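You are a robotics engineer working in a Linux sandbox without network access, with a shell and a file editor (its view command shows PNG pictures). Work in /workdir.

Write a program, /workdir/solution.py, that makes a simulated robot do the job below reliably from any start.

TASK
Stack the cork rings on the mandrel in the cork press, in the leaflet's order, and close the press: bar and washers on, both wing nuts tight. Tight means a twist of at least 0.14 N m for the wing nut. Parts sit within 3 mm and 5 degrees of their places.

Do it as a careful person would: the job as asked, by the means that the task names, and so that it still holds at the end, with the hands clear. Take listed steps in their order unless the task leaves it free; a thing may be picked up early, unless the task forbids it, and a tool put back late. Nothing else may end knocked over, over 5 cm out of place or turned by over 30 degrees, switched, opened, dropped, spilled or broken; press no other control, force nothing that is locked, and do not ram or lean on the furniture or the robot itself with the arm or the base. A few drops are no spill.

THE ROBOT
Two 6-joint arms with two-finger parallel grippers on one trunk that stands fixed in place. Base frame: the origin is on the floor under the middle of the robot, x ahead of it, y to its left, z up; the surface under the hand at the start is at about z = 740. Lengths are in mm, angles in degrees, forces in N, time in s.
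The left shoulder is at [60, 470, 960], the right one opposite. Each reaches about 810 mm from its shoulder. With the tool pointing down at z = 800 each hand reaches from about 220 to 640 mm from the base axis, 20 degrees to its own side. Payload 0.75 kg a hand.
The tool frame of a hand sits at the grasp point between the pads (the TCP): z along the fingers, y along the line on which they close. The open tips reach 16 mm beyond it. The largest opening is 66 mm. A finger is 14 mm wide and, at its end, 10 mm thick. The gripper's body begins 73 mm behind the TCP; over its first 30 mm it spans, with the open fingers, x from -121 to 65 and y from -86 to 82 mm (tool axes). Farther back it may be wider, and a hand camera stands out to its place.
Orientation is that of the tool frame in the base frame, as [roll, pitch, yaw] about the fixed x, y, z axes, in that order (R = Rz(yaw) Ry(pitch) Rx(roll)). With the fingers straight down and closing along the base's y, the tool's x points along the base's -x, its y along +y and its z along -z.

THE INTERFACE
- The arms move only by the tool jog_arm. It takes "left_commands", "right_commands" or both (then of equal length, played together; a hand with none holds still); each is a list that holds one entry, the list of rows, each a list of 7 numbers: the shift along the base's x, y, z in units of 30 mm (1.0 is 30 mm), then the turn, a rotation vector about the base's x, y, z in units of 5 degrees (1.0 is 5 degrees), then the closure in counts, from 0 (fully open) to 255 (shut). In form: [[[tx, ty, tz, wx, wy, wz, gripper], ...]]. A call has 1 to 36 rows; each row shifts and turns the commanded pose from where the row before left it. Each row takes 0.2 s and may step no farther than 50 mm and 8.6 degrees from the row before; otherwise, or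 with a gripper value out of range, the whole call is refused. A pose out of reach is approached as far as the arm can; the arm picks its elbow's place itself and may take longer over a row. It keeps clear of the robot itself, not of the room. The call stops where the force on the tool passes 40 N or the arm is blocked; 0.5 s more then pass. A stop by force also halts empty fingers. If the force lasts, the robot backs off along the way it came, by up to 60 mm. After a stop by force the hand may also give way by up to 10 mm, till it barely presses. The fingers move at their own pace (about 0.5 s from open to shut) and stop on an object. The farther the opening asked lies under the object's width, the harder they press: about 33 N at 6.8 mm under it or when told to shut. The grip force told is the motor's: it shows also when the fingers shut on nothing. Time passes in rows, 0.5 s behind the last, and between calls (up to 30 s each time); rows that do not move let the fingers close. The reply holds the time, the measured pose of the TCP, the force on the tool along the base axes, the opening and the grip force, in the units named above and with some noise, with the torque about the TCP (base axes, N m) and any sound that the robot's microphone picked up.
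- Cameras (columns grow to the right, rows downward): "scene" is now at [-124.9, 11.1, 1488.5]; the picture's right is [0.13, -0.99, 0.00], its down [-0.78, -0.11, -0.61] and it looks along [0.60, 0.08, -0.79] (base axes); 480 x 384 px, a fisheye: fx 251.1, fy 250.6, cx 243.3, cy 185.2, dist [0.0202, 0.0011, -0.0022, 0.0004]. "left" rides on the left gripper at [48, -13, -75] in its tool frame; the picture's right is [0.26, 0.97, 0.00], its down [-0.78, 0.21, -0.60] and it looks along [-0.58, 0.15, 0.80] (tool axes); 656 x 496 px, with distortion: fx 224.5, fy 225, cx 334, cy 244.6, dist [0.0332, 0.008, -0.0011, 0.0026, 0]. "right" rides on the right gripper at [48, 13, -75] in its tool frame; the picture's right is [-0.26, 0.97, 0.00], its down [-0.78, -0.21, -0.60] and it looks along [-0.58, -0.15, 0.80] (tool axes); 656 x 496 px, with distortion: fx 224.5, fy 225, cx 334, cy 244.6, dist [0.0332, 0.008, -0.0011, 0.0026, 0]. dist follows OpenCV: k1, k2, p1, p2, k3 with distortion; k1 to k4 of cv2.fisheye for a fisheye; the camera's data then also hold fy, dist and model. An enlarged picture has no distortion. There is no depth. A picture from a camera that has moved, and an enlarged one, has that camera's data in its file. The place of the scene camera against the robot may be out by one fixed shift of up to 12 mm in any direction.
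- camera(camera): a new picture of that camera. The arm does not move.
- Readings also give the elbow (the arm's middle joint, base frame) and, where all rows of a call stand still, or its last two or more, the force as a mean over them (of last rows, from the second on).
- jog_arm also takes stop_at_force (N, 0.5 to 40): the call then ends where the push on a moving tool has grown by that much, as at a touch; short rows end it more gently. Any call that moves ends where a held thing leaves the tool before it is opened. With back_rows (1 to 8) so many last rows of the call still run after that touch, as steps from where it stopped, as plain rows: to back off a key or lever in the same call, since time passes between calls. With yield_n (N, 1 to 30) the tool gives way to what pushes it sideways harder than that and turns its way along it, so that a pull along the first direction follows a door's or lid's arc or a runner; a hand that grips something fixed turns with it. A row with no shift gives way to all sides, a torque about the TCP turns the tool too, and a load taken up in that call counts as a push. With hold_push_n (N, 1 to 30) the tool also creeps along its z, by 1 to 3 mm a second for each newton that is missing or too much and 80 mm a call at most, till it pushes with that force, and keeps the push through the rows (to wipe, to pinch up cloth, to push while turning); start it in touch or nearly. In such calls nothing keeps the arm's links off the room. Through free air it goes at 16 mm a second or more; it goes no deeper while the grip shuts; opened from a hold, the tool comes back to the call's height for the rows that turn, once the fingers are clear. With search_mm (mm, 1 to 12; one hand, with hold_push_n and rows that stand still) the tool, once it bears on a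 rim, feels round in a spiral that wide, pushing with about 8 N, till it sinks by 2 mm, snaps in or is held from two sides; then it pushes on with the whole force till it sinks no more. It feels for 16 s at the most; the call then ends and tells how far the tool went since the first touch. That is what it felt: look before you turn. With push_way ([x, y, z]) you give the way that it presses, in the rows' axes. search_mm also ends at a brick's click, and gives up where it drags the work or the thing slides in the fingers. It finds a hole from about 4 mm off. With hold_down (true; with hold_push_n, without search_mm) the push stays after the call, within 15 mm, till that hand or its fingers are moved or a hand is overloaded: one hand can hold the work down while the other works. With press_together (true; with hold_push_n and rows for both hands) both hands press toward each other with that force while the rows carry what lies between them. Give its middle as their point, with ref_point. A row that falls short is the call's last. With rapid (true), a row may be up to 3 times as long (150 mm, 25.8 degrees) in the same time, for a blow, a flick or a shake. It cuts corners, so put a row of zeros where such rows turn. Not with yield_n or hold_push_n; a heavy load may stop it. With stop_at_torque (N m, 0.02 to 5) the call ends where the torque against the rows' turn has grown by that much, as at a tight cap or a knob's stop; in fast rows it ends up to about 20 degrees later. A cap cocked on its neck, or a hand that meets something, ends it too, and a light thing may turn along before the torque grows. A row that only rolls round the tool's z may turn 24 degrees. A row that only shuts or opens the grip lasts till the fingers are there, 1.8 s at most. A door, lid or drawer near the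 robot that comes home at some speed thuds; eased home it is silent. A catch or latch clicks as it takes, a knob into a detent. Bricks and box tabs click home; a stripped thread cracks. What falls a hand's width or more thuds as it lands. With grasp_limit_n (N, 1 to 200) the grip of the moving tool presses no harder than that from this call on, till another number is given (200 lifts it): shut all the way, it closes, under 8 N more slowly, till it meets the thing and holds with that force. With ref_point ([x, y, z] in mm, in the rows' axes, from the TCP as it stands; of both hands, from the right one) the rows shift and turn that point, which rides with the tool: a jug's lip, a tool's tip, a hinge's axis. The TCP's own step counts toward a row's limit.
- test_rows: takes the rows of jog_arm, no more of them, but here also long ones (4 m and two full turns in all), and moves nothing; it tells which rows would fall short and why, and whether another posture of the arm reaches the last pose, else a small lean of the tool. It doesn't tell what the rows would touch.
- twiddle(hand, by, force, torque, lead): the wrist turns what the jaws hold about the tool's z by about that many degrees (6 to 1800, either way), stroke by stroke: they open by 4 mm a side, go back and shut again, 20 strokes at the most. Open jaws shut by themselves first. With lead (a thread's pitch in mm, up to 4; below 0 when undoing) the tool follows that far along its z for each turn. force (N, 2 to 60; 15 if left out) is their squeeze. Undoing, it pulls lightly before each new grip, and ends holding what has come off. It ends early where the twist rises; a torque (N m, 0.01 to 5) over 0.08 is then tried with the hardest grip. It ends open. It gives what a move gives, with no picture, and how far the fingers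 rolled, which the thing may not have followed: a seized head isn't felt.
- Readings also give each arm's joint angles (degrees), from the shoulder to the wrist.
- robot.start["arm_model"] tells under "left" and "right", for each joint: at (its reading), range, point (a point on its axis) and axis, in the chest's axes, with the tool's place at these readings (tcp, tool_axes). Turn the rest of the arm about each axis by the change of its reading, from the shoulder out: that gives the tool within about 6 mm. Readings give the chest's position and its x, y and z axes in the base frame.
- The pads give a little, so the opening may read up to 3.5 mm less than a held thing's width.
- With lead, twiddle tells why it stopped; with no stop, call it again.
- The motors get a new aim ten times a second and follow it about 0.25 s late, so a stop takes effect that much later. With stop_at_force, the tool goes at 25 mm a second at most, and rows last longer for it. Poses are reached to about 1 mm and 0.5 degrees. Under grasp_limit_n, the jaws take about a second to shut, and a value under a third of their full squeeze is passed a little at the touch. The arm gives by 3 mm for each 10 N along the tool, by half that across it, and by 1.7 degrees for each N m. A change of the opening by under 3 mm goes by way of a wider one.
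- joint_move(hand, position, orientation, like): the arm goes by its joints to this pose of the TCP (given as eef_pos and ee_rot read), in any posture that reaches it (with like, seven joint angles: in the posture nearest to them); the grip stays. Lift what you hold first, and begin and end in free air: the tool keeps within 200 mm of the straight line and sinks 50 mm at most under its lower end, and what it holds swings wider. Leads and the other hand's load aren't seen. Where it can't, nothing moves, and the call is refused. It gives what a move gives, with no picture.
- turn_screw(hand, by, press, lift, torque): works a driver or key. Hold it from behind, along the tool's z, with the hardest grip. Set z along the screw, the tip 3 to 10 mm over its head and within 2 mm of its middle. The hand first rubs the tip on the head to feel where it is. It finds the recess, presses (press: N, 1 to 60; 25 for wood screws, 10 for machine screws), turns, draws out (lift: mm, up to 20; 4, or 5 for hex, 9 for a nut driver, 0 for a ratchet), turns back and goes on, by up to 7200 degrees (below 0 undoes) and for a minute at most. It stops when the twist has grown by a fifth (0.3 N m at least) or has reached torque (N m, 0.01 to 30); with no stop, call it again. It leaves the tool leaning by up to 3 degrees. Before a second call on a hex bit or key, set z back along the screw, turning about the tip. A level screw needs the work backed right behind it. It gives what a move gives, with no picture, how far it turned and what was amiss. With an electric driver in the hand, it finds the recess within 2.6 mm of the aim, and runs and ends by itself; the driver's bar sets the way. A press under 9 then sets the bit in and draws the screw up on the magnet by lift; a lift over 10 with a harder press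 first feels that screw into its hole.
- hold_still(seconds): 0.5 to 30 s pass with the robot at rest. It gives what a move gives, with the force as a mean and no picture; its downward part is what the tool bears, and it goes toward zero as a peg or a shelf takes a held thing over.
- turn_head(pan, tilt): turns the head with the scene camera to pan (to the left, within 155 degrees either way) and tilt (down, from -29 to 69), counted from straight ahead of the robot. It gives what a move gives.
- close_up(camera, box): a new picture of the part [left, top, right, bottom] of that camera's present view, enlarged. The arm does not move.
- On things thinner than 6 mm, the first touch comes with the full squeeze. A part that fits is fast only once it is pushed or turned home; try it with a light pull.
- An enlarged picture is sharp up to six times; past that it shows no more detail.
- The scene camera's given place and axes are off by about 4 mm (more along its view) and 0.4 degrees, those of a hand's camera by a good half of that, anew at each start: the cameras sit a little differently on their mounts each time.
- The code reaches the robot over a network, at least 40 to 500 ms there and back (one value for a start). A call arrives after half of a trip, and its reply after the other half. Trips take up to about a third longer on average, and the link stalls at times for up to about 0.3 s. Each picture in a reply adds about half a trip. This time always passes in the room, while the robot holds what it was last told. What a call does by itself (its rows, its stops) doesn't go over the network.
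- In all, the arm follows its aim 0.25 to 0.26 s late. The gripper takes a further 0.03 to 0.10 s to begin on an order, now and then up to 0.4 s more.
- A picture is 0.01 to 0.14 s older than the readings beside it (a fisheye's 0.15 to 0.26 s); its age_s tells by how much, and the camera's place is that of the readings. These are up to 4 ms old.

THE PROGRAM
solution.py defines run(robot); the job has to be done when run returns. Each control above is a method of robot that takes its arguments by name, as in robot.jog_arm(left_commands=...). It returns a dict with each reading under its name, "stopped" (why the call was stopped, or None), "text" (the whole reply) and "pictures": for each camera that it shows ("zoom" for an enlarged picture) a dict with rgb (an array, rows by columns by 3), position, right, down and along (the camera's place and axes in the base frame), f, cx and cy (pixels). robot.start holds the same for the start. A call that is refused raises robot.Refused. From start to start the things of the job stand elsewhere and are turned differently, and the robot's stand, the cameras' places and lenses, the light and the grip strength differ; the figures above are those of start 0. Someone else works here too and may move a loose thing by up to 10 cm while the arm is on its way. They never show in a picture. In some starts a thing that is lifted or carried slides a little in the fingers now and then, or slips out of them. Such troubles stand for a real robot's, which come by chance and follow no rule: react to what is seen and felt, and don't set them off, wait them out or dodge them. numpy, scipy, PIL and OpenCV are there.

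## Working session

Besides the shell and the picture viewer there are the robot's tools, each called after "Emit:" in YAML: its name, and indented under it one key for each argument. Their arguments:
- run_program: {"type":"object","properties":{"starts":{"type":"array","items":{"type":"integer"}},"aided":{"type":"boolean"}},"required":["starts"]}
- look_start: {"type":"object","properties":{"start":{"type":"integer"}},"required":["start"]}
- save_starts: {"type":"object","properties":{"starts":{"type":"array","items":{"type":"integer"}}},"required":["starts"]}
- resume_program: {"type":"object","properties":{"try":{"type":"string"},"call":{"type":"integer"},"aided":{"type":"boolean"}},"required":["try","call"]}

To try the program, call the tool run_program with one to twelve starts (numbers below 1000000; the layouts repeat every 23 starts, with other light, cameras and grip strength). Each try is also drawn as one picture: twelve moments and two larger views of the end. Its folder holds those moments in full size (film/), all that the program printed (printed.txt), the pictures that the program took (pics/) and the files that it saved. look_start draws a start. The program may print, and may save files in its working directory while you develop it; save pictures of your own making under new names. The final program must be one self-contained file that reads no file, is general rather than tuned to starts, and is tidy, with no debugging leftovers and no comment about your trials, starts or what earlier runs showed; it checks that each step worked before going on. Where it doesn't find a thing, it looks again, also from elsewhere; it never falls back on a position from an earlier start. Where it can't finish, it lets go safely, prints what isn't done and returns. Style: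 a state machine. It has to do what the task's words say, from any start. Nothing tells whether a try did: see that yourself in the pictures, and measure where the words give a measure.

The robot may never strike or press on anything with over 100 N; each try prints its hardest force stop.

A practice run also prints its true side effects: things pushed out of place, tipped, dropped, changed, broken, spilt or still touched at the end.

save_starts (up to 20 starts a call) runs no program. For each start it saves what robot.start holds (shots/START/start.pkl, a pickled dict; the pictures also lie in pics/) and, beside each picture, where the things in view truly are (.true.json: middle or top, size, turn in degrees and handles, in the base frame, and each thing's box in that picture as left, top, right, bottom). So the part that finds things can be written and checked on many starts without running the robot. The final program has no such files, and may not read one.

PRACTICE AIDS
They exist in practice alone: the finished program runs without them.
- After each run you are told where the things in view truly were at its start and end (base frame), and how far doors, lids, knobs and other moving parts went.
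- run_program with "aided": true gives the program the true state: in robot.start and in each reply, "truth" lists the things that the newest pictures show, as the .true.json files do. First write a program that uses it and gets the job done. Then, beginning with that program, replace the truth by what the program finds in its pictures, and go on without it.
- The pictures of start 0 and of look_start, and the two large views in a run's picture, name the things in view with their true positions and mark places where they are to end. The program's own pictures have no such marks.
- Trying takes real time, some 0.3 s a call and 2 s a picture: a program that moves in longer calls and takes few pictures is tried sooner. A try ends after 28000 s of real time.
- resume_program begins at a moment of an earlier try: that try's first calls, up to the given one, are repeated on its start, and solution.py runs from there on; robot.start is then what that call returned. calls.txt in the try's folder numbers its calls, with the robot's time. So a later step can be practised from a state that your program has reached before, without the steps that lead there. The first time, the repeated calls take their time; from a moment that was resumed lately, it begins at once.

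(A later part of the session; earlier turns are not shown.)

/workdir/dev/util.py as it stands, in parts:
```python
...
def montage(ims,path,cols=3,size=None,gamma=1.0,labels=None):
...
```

View /workdir/pics/a.png

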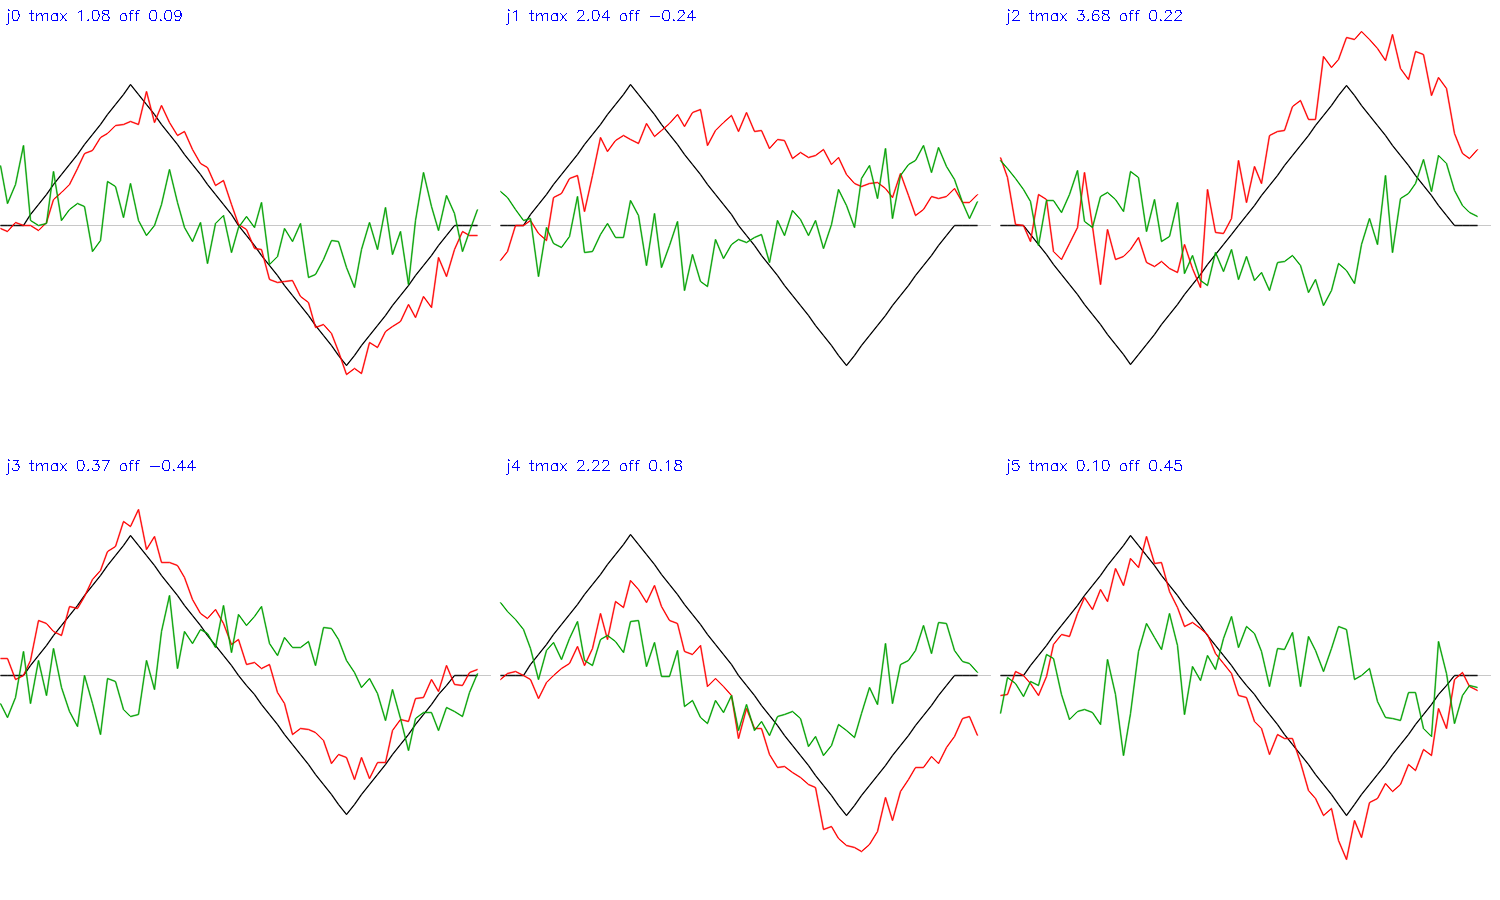

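```bash
cd /workdir; ls -la . dev runs | head -120
```

```text
.:
total 36
drwxr-xr-x  7 agent agent 4096 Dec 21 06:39 .
drwxr-xr-x 22 root  root  4096 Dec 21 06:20 ..
drwxr-xr-x  2 agent agent 4096 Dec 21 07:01 dev
drwxr-xr-x  2 agent agent 4096 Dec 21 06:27 pics
drwxr-xr-x 21 agent agent 4096 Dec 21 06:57 runs
drwxr-xr-x 25 agent agent 4096 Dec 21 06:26 shots
-rw-r--r--  1 agent agent 3541 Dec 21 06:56 solution.py
drwxr-xr-x  3 agent agent 4096 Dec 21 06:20 start0

dev:
total 196
drwxr-xr-x 2 agent agent   4096 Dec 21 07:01 .
drwxr-xr-x 7 agent agent   4096 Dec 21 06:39 ..
-rw-r--r-- 1 agent agent    450 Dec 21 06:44 a1.py
-rw-r--r-- 1 agent agent   1774 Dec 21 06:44 a2.py
-rw-r--r-- 1 agent agent    531 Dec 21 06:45 a3.py
-rw-r--r-- 1 agent agent   1154 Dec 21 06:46 a4.py
-rw-r--r-- 1 agent agent   1844 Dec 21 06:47 a5.py
-rw-r--r-- 1 agent agent   1592 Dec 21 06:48 a6.py
-rw-r--r-- 1 agent agent    850 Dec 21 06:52 a7.py
-rw-r--r-- 1 agent agent   2827 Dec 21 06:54 a8.py
-rw-r--r-- 1 agent agent   1227 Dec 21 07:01 a9.py
-rw-r--r-- 1 agent agent   2397 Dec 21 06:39 base0.py
-rw-r--r-- 1 agent agent   1823 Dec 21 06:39 e1.py
-rw-r--r-- 1 agent agent   1144 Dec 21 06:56 e2.py
-rw-r--r-- 1 agent agent 122299 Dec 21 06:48 pnp.pkl
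-rw-r--r-- 1 agent agent   1275 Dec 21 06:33 pnp0.py
-rw-r--r-- 1 agent agent   1401 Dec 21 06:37 pnp1.py
-rw-r--r-- 1 agent agent    943 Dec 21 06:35 util.py
-rw-r--r-- 1 agent agent   4737 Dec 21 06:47 view0.py

runs:
total 84
drwxr-xr-x 21 agent agent 4096 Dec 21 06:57 .
drwxr-xr-x  7 agent agent 4096 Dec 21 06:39 ..
drwxr-xr-x  3 agent agent 4096 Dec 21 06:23 002_start1
drwxr-xr-x  4 agent agent 4096 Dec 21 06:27 004_start0
drwxr-xr-x  4 agent agent 4096 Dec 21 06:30 005_start0
drwxr-xr-x  4 agent agent 4096 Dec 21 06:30 005_start1
drwxr-xr-x  4 agent agent 4096 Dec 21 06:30 005_start10
drwxr-xr-x  4 agent agent 4096 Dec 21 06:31 005_start11
drwxr-xr-x  4 agent agent 4096 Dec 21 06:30 005_start2
drwxr-xr-x  4 agent agent 4096 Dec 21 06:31 005_start3
drwxr-xr-x  4 agent agent 4096 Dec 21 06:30 005_start4
drwxr-xr-x  4 agent agent 4096 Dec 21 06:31 005_start5
drwxr-xr-x  4 agent agent 4096 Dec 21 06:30 005_start6
drwxr-xr-x  4 agent agent 4096 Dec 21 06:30 005_start7
drwxr-xr-x  4 agent agent 4096 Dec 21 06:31 005_start8
drwxr-xr-x  4 agent agent 4096 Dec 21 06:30 005_start9
drwxr-xr-x  4 agent agent 4096 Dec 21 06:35 006_start0
drwxr-xr-x  4 agent agent 4096 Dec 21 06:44 007_start1
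drwxr-xr-x  4 agent agent 4096 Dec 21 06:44 007_start18
drwxr-xr-x  4 agent agent 4096 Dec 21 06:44 007_start4
drwxr-xr-x  4 agent agent 4096 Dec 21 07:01 008_start1
```

```bash
cd /workdir/dev; cat base0.py view0.py util.py
```

```text
import numpy as np, cv2, pickle
from scipy.spatial.transform import Rotation as Rot
from scipy.optimize import least_squares
np.set_printoptions(precision=2,suppress=True,linewidth=200)
def rx(a): c,s=np.cos(np.radians(a)),np.sin(np.radians(a)); return np.array([[1,0,0],[0,c,-s],[0,s,c]])
def ry(a): c,s=np.cos(np.radians(a)),np.sin(np.radians(a)); return np.array([[c,0,s],[0,1,0],[-s,0,c]])
def rz(a): c,s=np.cos(np.radians(a)),np.sin(np.radians(a)); return np.array([[c,-s,0],[s,c,0],[0,0,1]])
def rv(w): return Rot.from_rotvec(w,degrees=True).as_matrix()
def lg(R): return Rot.from_matrix(R).as_rotvec(degrees=True)
SIDE={'left':1,'right':-1}
def joints(r,h):
    q=np.array(r[h+'_joint angles'])[[0,1,3,4,5,6]]; q[[0,3,5]]*=-SIDE[h]; return q
def pose(r,h): return np.array(r[h+'_eef_pos']), Rot.from_euler('xyz',r[h+'_ee_rot'],degrees=True).as_matrix()
def fk(h,q,full=False):
    S=np.array([60,470*SIDE[h],960.]); R1=rz(q[0]); R2=R1@ry(q[1]); R3=R2@ry(q[2]); R4=R3@rz(q[3]); R5=R4@ry(q[4]); R6=R5@rz(q[5])
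    E=S+R2@[59.55,0,300]; W=E+R3@[0,0,300]; p=W+R6@[0,0,199.7]
    if full: return p,R6,np.array([S,S,E,W,W,W]),np.array([R1[:,2],R1[:,1],R1[:,1],R3[:,2],R4[:,1],R6[:,2]])
    return p,R6
def ik(h,p,R):
    W=np.array(p)-199.7*R[:,2]-[60,470*SIDE[h],960.]; d=np.linalg.norm(W); a=np.hypot(59.55,300)
    if d>a+300-6: return None
    q1=np.degrees(np.arctan2(W[1],W[0])); t=np.degrees(np.arctan2(np.hypot(W[0],W[1]),W[2]))
    A=np.degrees(np.arccos((a*a+d*d-300**2)/(2*a*d))); B=np.degrees(np.arccos((300**2+d*d-a*a)/(2*300*d)))
    q2=t-A-np.degrees(np.arctan2(59.55,300)); q3=t+B-q2
    M=(rz(q1)@ry(q2+q3)).T@R
    return np.array([q1,q2,q3,np.degrees(np.arctan2(M[1,2],M[0,2])),np.degrees(np.arccos(M[2,2])),np.degrees(np.arctan2(M[2,1],-M[2,0]))])
def tool(az,tilt,roll=0): return rz(az)@ry(180-tilt)@rz(roll)
def rows_through(poses,g):
    out=[]
    for (p0,R0),(p1,R1) in zip(poses,poses[1:]):
        w=lg(R1@R0.T); d=np.array(p1)-p0; n=int(max(np.linalg.norm(d)/45,np.linalg.norm(w)/8.3))+1
        out+=[[*map(float,d/n/30),*map(float,w/n/5),g]]*n
    return out
def jog(robot,h,rows,**k):
    for i in range(0,len(rows),36): r=robot.jog_arm(**{h+'_commands':[rows[i:i+36]]},**k)
    return r
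def jpath(h,q0,q1,step=4):
    n=int(np.abs((q1-q0)*[1,1,1,.6,.6,.6]).max()/step)+2
    s=np.linspace(0,1,n+1); s=s*s*(3-2*s)*.5+s*.5
    return [fk(h,q0+(q1-q0)*t) for t in s]
from base0 import *
from functools import cached_property
def unit(v): return v/(np.linalg.norm(v,axis=-1,keepdims=True)+1e-12)
class View:
    def __init__(s,p):
        s.rgb=p['rgb']; s.pos=np.array(p['position'],float); U,_,V=np.linalg.svd(np.array([p['right'],p['down'],p['along']]).T); s.R=U@V
        s.f=np.array([p['f'],p.get('fy',p['f'])]); s.c=np.array([p['cx'],p['cy']]); s.k=p.get('dist'); s.fish=p.get('model')=='fisheye'
    def pixel(s,q):
        z=np.maximum(q[...,2:],1e-3); x=np.clip(q[...,:2]/z,-4,4)
        if s.k is not None:
            k=s.k; r2=(x*x).sum(-1,keepdims=True)
            if s.fish:
                r=np.sqrt(r2)+1e-9; t=np.arctan(r); x=x/r*t*(1+k[0]*t**2+k[1]*t**4+k[2]*t**6+k[3]*t**8)
            else:
                a,b=x[...,:1],x[...,1:]
                x=x*(1+k[0]*r2+k[1]*r2**2)+np.concatenate([2*k[2]*a*b+k[3]*(r2+2*a*a),k[2]*(r2+2*b*b)+2*k[3]*a*b],-1)
        return x*s.f+s.c
    def project(s,P): return s.pixel((np.asarray(P,float)-s.pos)@s.R)
    def ray(s,uv):
        uv=np.asarray(uv,float); x=(uv-s.c)/s.f
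        for _ in range(0 if s.k is None else 25):
            x=x+.7*(uv-s.pixel(np.concatenate([x,np.ones_like(x[...,:1])],-1)))/s.f
        return unit(np.concatenate([x,np.ones_like(x[...,:1])],-1))@s.R.T
    def hit(s,uv,z):
        d=s.ray(uv); return s.pos+d*((z-s.pos[2])/d[...,2:])
    def margin(s,uv):
        h,w=s.rgb.shape[:2]
        return np.minimum(np.minimum(uv[...,0],w-1-uv[...,0]),np.minimum(uv[...,1],h-1-uv[...,1]))
    def ortho(s,x0,x1,y0,y1,z,res=1.):
        X,Y=np.meshgrid(np.arange(x1,x0,-res),np.arange(y1,y0,-res),indexing='ij')
        uv=s.project(np.stack([X,Y,np.full_like(X,z)],-1)).astype(np.float32)
        return cv2.remap(s.rgb,uv[...,0],uv[...,1],cv2.INTER_LINEAR),s.margin(uv)
    @cached_property
    def log(s): return cv2.GaussianBlur(np.log(s.rgb.astype(np.float32)+25),(0,0),.7)
    @cached_property
    def edges(s):
        gx=cv2.Sobel(s.log,cv2.CV_32F,1,0)/8; gy=cv2.Sobel(s.log,cv2.CV_32F,0,1)/8
        a,b,c=(gx*gx).mean(2),(gx*gy).mean(2),(gy*gy).mean(2); t=a+c+1e-9; w=np.sqrt(t); w=w/(w+.02)/t
        return np.dstack([(a-c)*w,2*b*w])
    def sample(s,img,uv):
        uv=uv.astype(np.float32); return cv2.remap(img,uv[...,0],uv[...,1],cv2.INTER_LINEAR,borderMode=cv2.BORDER_REPLICATE)
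def circle(r,z,n,a0=0,a1=360):
    a=np.radians(a0+(np.arange(n)+.5)*(a1-a0)/n); c,s=np.cos(a),np.sin(a)
    return np.stack([np.c_[r*c,r*s,np.full(n,z)],np.c_[-s,c,0*a]],1)
def ring_model(T,R=15.6,H=3.4):
    def m(eye):
        az=np.degrees(np.arctan2(eye[1],eye[0])); sg=np.sign(eye[2]); d=np.hypot(*eye[:2])
        out=[circle(R,sg*T/2,48),circle(H,sg*T/2,12)]
        if d>R+.3*abs(eye[2]):
            w=np.degrees(np.arccos(R/d))-8; out.append(circle(R,-sg*T/2,18,az-w,az+w))
        return np.concatenate(out)
    return m
def outline(v,E,p,R):
    P=p+E[:,0]@R.T; uv=v.project(P); t=unit(v.project(P+.1*E[:,1]@R.T)-uv)
    return P,uv,np.c_[-t[:,1],t[:,0]]
def slide(v,model,p,R,w):
    P,uv,n=outline(v,model(R.T@(v.pos-p)),p,R); ok=v.margin(uv)>-w
    if ok.sum()<10: return p,0
    pad=2*w+2; F=cv2.copyMakeBorder(v.edges,pad,pad,pad,pad,cv2.BORDER_CONSTANT); S=np.zeros((2*w+1,2*w+1),np.float32)
    for (u,x),(a,b) in zip(np.round(uv[ok]).astype(int)+pad,n[ok]):
        S+=np.maximum(F[x-w:x+w+1,u-w:u+w+1]@np.float32([a*a-b*b,2*a*b]),0)
    i,j=np.unravel_index(S.argmax(),S.shape); c=v.project(p)
    return v.pos+v.ray(c+[j-w,i-w])*np.linalg.norm(p-v.pos),S.max()/len(uv)
def find_edges(v,uv,n,w):
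    s=np.arange(-w-1,w+1.01,.5); t=np.c_[n[:,1],-n[:,0]]
    G=sum(v.sample(v.log,uv[:,None]+s[None,:,None]*n[:,None]+k*t[:,None]) for k in(-1,0,1))/3
    g=np.sqrt(((G[:,2:]-G[:,:-2])**2).mean(2)); s=s[1:-1]
    peak=(g[:,1:-1]>=g[:,2:])&(g[:,1:-1]>g[:,:-2]); sc=peak*g[:,1:-1]/(g[:,1:-1]+.03)*np.exp(-.7*(s[1:-1]/w)**2)
    k=sc.argmax(1)+1; i=np.arange(len(k)); a,b,c=g[i,k-1],g[i,k],g[i,k+1]
    return s[k]+.25*(a-c)/np.minimum(a-2*b+c,-1e-9)*(sc.max(1)>0), b*(sc.max(1)>0)*(v.margin(uv)>2)
def fit(v,model,p,R,sig,widths=(5,3,2,1.5)):
    p0,R0=p,R; Pr=np.diag(1/np.array(sig,float)**2)
    for w in widths:
        E=model(R.T@(v.pos-p)); P,uv,n=outline(v,E,p,R); d,g=find_edges(v,uv,n,w); goal=uv+d[:,None]*n; wt=g**2/(g**2+.015**2)
        for it in range(4):
            P=p+E[:,0]@R.T; uv=v.project(P); r=((goal-uv)*n).sum(1)
            A=np.stack([((v.project(P+.01*e)-uv)*n).sum(1)/.01 for e in np.eye(3)],1); J=np.c_[A,np.radians(np.cross(P-p,A))]
            W=wt/(1+(r/(w*(.6,.4,.3,.25)[it]))**2)**2/.4**2
            H=J.T@(J*W[:,None]); x=np.linalg.solve(H+Pr,J.T@(W*r)-Pr@np.r_[p-p0,lg(R@R0.T)])
            p=p+x[:3]; R=rv(x[3:])@R
    return p,R,float(np.mean(wt*np.exp(-(r/.7)**2))),H
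import numpy as np, cv2, glob, pickle
def montage(ims,path,cols=3,size=None,gamma=1.0,labels=None):
    out=[]
    h=size[1] if size else max(i.shape[0] for i in ims); w=size[0] if size else max(i.shape[1] for i in ims)
    for k,i in enumerate(ims):
        if i.ndim==2: i=np.dstack([i]*3)
        i=np.clip(i,0,255).astype(np.uint8)
        s=min(w/i.shape[1],h/i.shape[0])
        if size: i=cv2.resize(i,(int(i.shape[1]*s),int(i.shape[0]*s)),interpolation=cv2.INTER_AREA if s<1 else cv2.INTER_CUBIC)
        c=np.zeros((h,w,3),np.uint8); c[:i.shape[0],:i.shape[1]]=(255*(i/255.)**gamma)
        if labels: cv2.putText(c,str(labels[k]),(3,13),0,0.45,(255,255,0),1,cv2.LINE_AA)
        out.append(c)
    while len(out)%cols: out.append(np.zeros((h,w,3),np.uint8))
    W=np.vstack([np.hstack(out[i:i+cols]) for i in range(0,len(out),cols)])
    cv2.imwrite(path,W[...,::-1])
def lastrun(k=-1): return sorted(glob.glob('/workdir/runs/*'))[k]
```

View /workdir/start0/pics/000_scene.png

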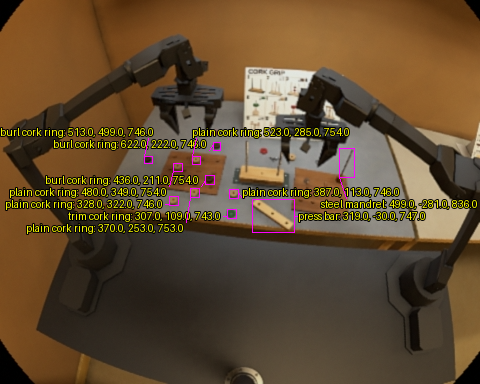

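```bash
cd /workdir/dev; cat a6.py a8.py e1.py e2.py; python3 -c "
import pickle,json
d=pickle.load(open('/workdir/runs/005_start4/out.pkl','rb'))
print(d[1].keys()); print(json.dumps(d[1].get('truth'))[:1800])
print(d[2].keys(), d[2]['pictures']['zoom'].keys())
"
```

```text
from view0 import *
res=pickle.load(open('pnp.pkl','rb'))
def grav(h,q):
    p,R,O,A=fk(h,q,True); E,W=O[2],O[3]; S=O[0]
    M=[((S+E)/2,.8,1),((E+W)/2,.6,2),(W+R@[-20,0,90],.7,5)]
    return np.array([sum(A[j]@np.cross(c-O[j],[0,0,-9.81*m])/1000 for c,m,k in M if k>=j) for j in range(6)])
def true_pose(h,e,x):
    dq=x[:6]+x[12:18]*e['g']+x[21:27]*np.sin(np.radians(e['q']))+x[27:33]*(np.cos(np.radians(e['q']))-.7)
    p0,R0=e['fk']; p1,R1=fk(h,e['q']+dq); D=R1@R0.T
    return p1+D@(e['tcp']-p0)+x[18:21],D@e['Rt']
def resid(h,D,x):
    out=[]
    for e in D:
        v=e['v']; p,R=true_pose(h,e,x); m=e['Rt'].T@(v.pos-e['tcp']); M=e['Rt'].T@v.R
        out.append((v.pixel((e['P']-(p+R@(m+x[6:9])))@(R@rv(x[9:12])@M))-e['uv']).ravel())
    return out
for name,sig in (('offs',[3]*6+[2]*3+[.3]*3+[1e-4]*6+[1e-3]*3+[1e-4]*12),('offs+base',[3]*6+[2]*3+[.3]*3+[1e-4]*6+[20]*3+[1e-4]*12),('offs+sag',[3]*6+[2]*3+[.3]*3+[1e-4,1,1,3,3,3]+[1e-3]*3+[1e-4]*12),('offs+sag+base',[3]*6+[2]*3+[.3]*3+[1e-4,1,1,3,3,3]+[20]*3+[1e-4]*12),('all',[3]*6+[2]*3+[.3]*3+[1e-4,1,1,3,3,3]+[20]*3+[2]*12)):
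    print(name); sig=np.array(sig)
    for (s,h),D in res.items():
        for e in D: e['v']=View({**e['pic'],'rgb':None}); e['g']=grav(h,e['q']); e['fk']=fk(h,e['q'])
        r=least_squares(lambda y:np.r_[np.concatenate(resid(h,D,y*sig))/.7,y],np.zeros(33),loss='soft_l1'); x=r.x*sig
        print(' ',s,h[0],'rms %.2f'%np.sqrt(np.mean(np.concatenate(resid(h,D,x))**2)),*([np.round(x[:6],1),np.round(x[6:12],1),np.round(x[13:18],2),np.round(x[18:21])] if name in('offs+sag','offs+sag+base') else []))
from view0 import *
from util import *
res=pickle.load(open('pnp.pkl','rb'))
L=pickle.load(open('../runs/007_start4/out.pkl','rb'))
V=[]
for h in SIDE:
    for e in res['t4',h]:
        c=[l for l in L if l['h']==h and np.allclose(l['c']['pictures'][h]['position'],e['pic']['position'])][0]
        v=View(c['c']['pictures'][h]); Dm=rv(e['x'][:3]); v.pos=e['tcp']+e['x'][3:]+Dm@(v.pos-e['tcp']); v.R=Dm@v.R; V.append(v)
def seg(a,b,n):
    a,b=np.array(a,float),np.array(b,float); return np.stack([a+(b-a)*((np.arange(n)+.5)/n)[:,None],np.tile(unit(b-a),(n,1))],1)
def rect(l,w,z,n=10,c=(0,0)):
    C=np.array([[l,w,0],[-l,w,0],[-l,-w,0],[l,-w,0]])+[c[0],c[1],z]; return np.concatenate([seg(C[i],C[(i+1)%4],n) for i in range(4)])
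def rod(c,r,z0,z1,eye,n=8):
    d=unit(eye[:2]-c); s=np.array([-d[1],d[0]])*r
    return np.concatenate([seg([*(c+k*s),z0],[*(c+k*s),z1],n) for k in(-1,1)])
def sh(E,c): E=E.copy(); E[:,0,:2]+=c; return E
def model(x,eye):
    cx,cy,yaw,bl,bw,bz,pl,pw,pz,sp,sr,sz,hr=x; R=rz(yaw); e=R.T@(eye-[cx,cy,0])
    E=np.concatenate([rect(bl,bw,bz),rect(pl,pw,pz),circle(hr,bz,10)]+[rod(np.array([0,k*sp]),sr,bz+20,sz-5,e) for k in(-1,1)]+[sh(circle(sr,sz,10),[0,k*sp]) for k in(-1,1)])
    return E@R.T+[[cx,cy,0],[0,0,0]]
o=pickle.load(open('../runs/005_start4/out.pkl','rb'))
for r in o[2:10]: V.append(View(r['pictures']['zoom']))
I=[]
for z,box in((748.,(400.,700.,-440.,400.)),):
    O=None
    for v in V[-8:]:
        im,m=v.ortho(*box,z,.5)
        if O is None: O=im.copy(); M=m
        else: O[m>M]=im[m>M]; M=np.maximum(M,m)
    for g in range(400,700,20): cv2.line(O,(0,int((700-g)*2)),(12,int((700-g)*2)),(255,255,255)); cv2.putText(O,str(g),(14,int((700-g)*2)+4),0,.4,(255,255,0))
    for g in range(-440,400,20): cv2.line(O,(int((400-g)*2),0),(int((400-g)*2),12),(255,255,255)); cv2.putText(O,str(g),(int((400-g)*2)-12,24),0,.35,(255,255,0))
    cv2.imwrite('../pics/a.png',O[...,::-1])
V=V[:-8]
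x=np.array([530,-37,0,30,80,769,38,104.5,743,58.5,4,928,3.6])
for w in (3,3,2,2,1.5,1.5):
    O=[]
    for v in V:
        if v.margin(v.project([x[0],x[1],770]))<30: continue
        P,uv,n=outline(v,model(x,v.pos),np.zeros(3),np.eye(3)); d,g=find_edges(v,uv,n,w); O.append((v,uv+d[:,None]*n,n,g/(g+.02)))
    r=least_squares(lambda x:np.concatenate([((v.project(model(x,v.pos)[:,0])-goal)*n).sum(1)*g for v,goal,n,g in O]),x,loss='cauchy',f_scale=w/4); x=r.x
    print(len(O),x,np.median(abs(r.fun)))
I=[]
for v,*_ in O[::5][:6]:
    uv=v.project(model(x,v.pos)[:,0]); c=np.clip(v.project([x[0],x[1],820]).astype(int),[110,80],[540,400]); im=cv2.resize(v.rgb[c[1]-80:c[1]+80,c[0]-110:c[0]+110],None,fx=3,fy=3,interpolation=cv2.INTER_CUBIC)
    for u in (uv-c+[110.5,80.5])*3-.5: cv2.circle(im,tuple(np.round(u).astype(int)),1,(0,255,255),-1)
    I.append(im)
montage(I[:3],'../pics/a.png',3)
def run(robot):
    r=robot.start; log=[]; rng=np.random.default_rng(1)
    robot.turn_head(pan=0,tilt=48)
    park={h:ik(h,[300,480*SIDE[h],1080],tool(0,0)) for h in SIDE}
    for h in SIDE: r=jog(robot,h,rows_through(jpath(h,joints(r,h),park[h]),0))
    for h in SIDE:
        k=0; cmd=park[h]
        while k<22:
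            low=h=='left' and k>=14
            p=np.array([rng.uniform(330,560),rng.uniform(-50,450)*SIDE[h] if h=='left' else rng.uniform(-200,100),rng.uniform(1010,1050)])
            if low: p=np.array([rng.uniform(380,600),rng.uniform(300,450),rng.uniform(850,900)])
            az=np.degrees(np.arctan2(p[1]-470*SIDE[h],p[0]-60))
            R=tool(az+rng.uniform(-50,50),rng.uniform(0,30 if low else 40),rng.uniform(-70,70))
            q=ik(h,p,R)
            if q is None or q[4]<15 or q[4]>120 or abs(q[3])>80: continue
            pc=p+R@[48,0,-75]; al=R@[-.58,0,.8]
            P=np.array([t['centre'] for t in robot.start['truth'] if 'ring' in t['name']]); d=(P-pc)/np.linalg.norm(P-pc,axis=1)[:,None]
            if ((d@al>.6)&(d@R@[-.78,0,-.6]<-.1)).sum()<7: continue
            if k==14 and h=='left':
                mid=ik(h,[450,400,1020],tool(0,10)); r=jog(robot,h,rows_through(jpath(h,cmd,mid),0)); cmd=mid
            r=jog(robot,h,rows_through(jpath(h,cmd,q),0)); cmd=q
            r1=r
            amp=np.array([.5,.7,.7,1,1,1])*rng.choice([-1,1],6)
            seq=[q]+[q+amp*a*(-1)**i for i,a in enumerate(np.linspace(1.3,.3,10))]+[q,q]
            r=jog(robot,h,rows_through([fk(h,x) for x in seq],0))
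            c=robot.camera(camera=h); log.append(dict(h=h,q=q,r1=r1,r=r,c=c)); k+=1
        if h=='left':
            r=jog(robot,h,rows_through(jpath(h,cmd,mid),0)); cmd=mid
        r=jog(robot,h,rows_through(jpath(h,cmd,park[h]),0))
    pickle.dump(log,open('out.pkl','wb'))
def run(robot):
    r=robot.start; log=[]; rng=np.random.default_rng(1); h='left'
    park={h:ik(h,[300,480*SIDE[h],1080],tool(0,0)) for h in SIDE}
    r=jog(robot,'right',rows_through(jpath('right',joints(r,'right'),park['right']),0))
    q0=ik(h,[480,80,1000],tool(-25,35))
    r=jog(robot,h,rows_through(jpath(h,joints(r,h),q0),0)); cmd=q0.copy()
    def go(seq,tag,**k):
        nonlocal cmd
        r=jog(robot,h,rows_through([fk(h,x) for x in [cmd]+seq],0),**k); cmd=seq[-1].copy(); log.append((tag,cmd.copy(),{a:b for a,b in r.items() if a!='pictures'}))
    for i in range(4): go([cmd]*5,'wait')
    sg=np.array([1,1,-1,2,2,2.])
    for d in [.1]*14+[-.1]*28+[.1]*14: go([cmd+d*sg],'step')
    for i in range(3): go([cmd]*15,'wait')
    for name,amp,n,hold in (('d1',1,10,1),('d2',1,12,2),('d3',1.6,30,1),('d4',.6,16,1),('none',0,0,1)):
        for t in range(8):
            go([q0+rng.uniform(-2,2,6)],'kick')
            A=np.array([.5,.7,.7,1,1,1])*amp*rng.choice([-1,1],6)
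            go([q0]+[q0+A*a*(-1)**i for i,a in enumerate(np.linspace(1.3,.1,n)) for _ in range(hold)]+[q0,q0],name)
    pickle.dump(log,open('out.pkl','wb'))
dict_keys(['stopped', 'text', 'taken', 'truth', 'pictures'])
[{"name": "burl cork ring", "centre": [654.0, 352.0, 746.0], "size": [31.0, 31.0, 13.0], "yaw": -68.0, "tilt": 0, "foot_top_z": [740.0, 753.0]}, {"name": "burl cork ring", "centre": [501.0, 353.0, 754.0], "size": [31.0, 31.0, 13.0], "yaw": 20.0, "tilt": 0, "foot_top_z": [748.0, 761.0]}, {"name": "trim cork ring", "centre": [419.0, 50.0, 743.0], "size": [31.0, 31.0, 6.0], "yaw": 2.0, "tilt": 0, "foot_top_z": [740.0, 746.0]}, {"name": "plain cork ring", "centre": [715.0, 290.0, 746.0], "size": [31.0, 31.0, 13.0], "yaw": 90.0, "tilt": 0, "foot_top_z": [740.0, 753.0]}, {"name": "plain cork ring", "centre": [418.0, -53.0, 746.0], "size": [31.0, 31.0, 13.0], "yaw": -157.0, "tilt": 0, "foot_top_z": [740.0, 753.0]}, {"name": "plain cork ring", "centre": [620.0, 49.0, 746.0], "size": [31.0, 31.0, 13.0], "yaw": 74.0, "tilt": 0, "foot_top_z": [740.0, 753.0]}, {"name": "trim cork ring", "centre": [506.0, 97.0, 743.0], "size": [31.0, 31.0, 6.0], "yaw": 127.0, "tilt": 0, "foot_top_z": [740.0, 746.0]}, {"name": "plain cork ring", "centre": [418.0, 340.0, 751.0], "size": [31.0, 31.0, 13.0], "yaw": -16.0, "tilt": 20, "foot_top_z": [739.0, 764.0]}, {"name": "plain cork ring", "centre": [511.0, 295.0, 754.0], "size": [31.0, 31.0, 13.0], "yaw": 47.0, "tilt": 0, "foot_top_z": [748.0, 761.0]}, {"name": "plain cork ring", "centre": [366.0, 229.0, 746.0], "size": [31.0, 31.0, 13.0], "yaw": 160.0, "tilt": 0, "foot_top_z": [740.0, 753.0]}, {"name": "trim cork ring", "centre": [401.0, 397.0, 743.0], "size": [31.0, 31.0, 6.0], "yaw": -16.0, "tilt": 0, "foot_top_z": [740.0, 746.0]}, {"name":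 "burl cork ring", "centre": [545.0, 432.0, 746.0], "size": [31.0, 31.0, 13.0], "yaw": -83.0, "tilt": 0, "foot_top_z": [740.0, 753.0]}, {"name": "steel mandrel", "centre": [617.0, -380.0, 836.0], "size": [6.0, 6
dict_keys(['stopped', 'text', '4.73 times; it has an f, cx and cy of its own', 'truth', 'pictures']) dict_keys(['position', 'right', 'down', 'along', 'f', 'cx', 'cy', 'age_s', 'rgb'])
```

```bash
cd /workdir/dev; python3 -c "
from view0 import *
from util import *
d=pickle.load(open('/workdir/runs/005_start4/out.pkl','rb'))
montage([r['pictures']['zoom']['rgb'] for r in d[2:10]],'../pics/a.png',4,size=(420,420))
import json
for s in (4,):
    for t in json.load(open(f'../shots/{s}/pics/000_scene.true.json'))['things'] if isinstance(json.load(open(f'../shots/{s}/pics/000_scene.true.json')),dict) else json.load(open(f'../shots/{s}/pics/000_scene.true.json')):
        if 'ring' not in t['name'] or 'board' in t['name']: print(t)
print([t for t in d[1]['truth'] if 'cork' not in t['name']])
"
```

```text
{'name': 'steel mandrel', 'centre': [617.0, -380.0, 836.0], 'size': [6.0, 6.0, 176.0], 'yaw': 92.0, 'tilt': 0, 'foot_top_z': [748.0, 924.0], 'box': [374, 92, 396, 123]}
{'name': 'press bar', 'centre': [469.0, -485.0, 747.0], 'size': [156.0, 30.0, 14.0], 'yaw': -56.0, 'tilt': 0, 'foot_top_z': [740.0, 754.0], 'box': [385, 149, 416, 169]}
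{'name': 'wide washer', 'centre': [540.0, -151.0, 741.0], 'size': [23.0, 23.0, 2.0], 'yaw': 41.0, 'tilt': 0, 'foot_top_z': [740.0, 742.0]}
{'name': 'wide washer', 'centre': [423.0, 14.0, 741.0], 'size': [23.0, 23.0, 2.0], 'yaw': -5.0, 'tilt': 0, 'foot_top_z': [740.0, 742.0]}
[{'name': 'steel mandrel', 'centre': [617.0, -380.0, 836.0], 'size': [6.0, 6.0, 176.0], 'yaw': 92.0, 'tilt': 0, 'foot_top_z': [748.0, 924.0]}, {'name': 'press bar', 'centre': [469.0, -485.0, 747.0], 'size': [156.0, 30.0, 14.0], 'yaw': -56.0, 'tilt': 0, 'foot_top_z': [740.0, 754.0]}, {'name': 'wide washer', 'centre': [540.0, -151.0, 741.0], 'size': [23.0, 23.0, 2.0], 'yaw': 41.0, 'tilt': 0, 'foot_top_z': [740.0, 742.0]}, {'name': 'wide washer', 'centre': [423.0, 14.0, 741.0], 'size': [23.0, 23.0, 2.0], 'yaw': -5.0, 'tilt': 0, 'foot_top_z': [740.0, 742.0]}]
```

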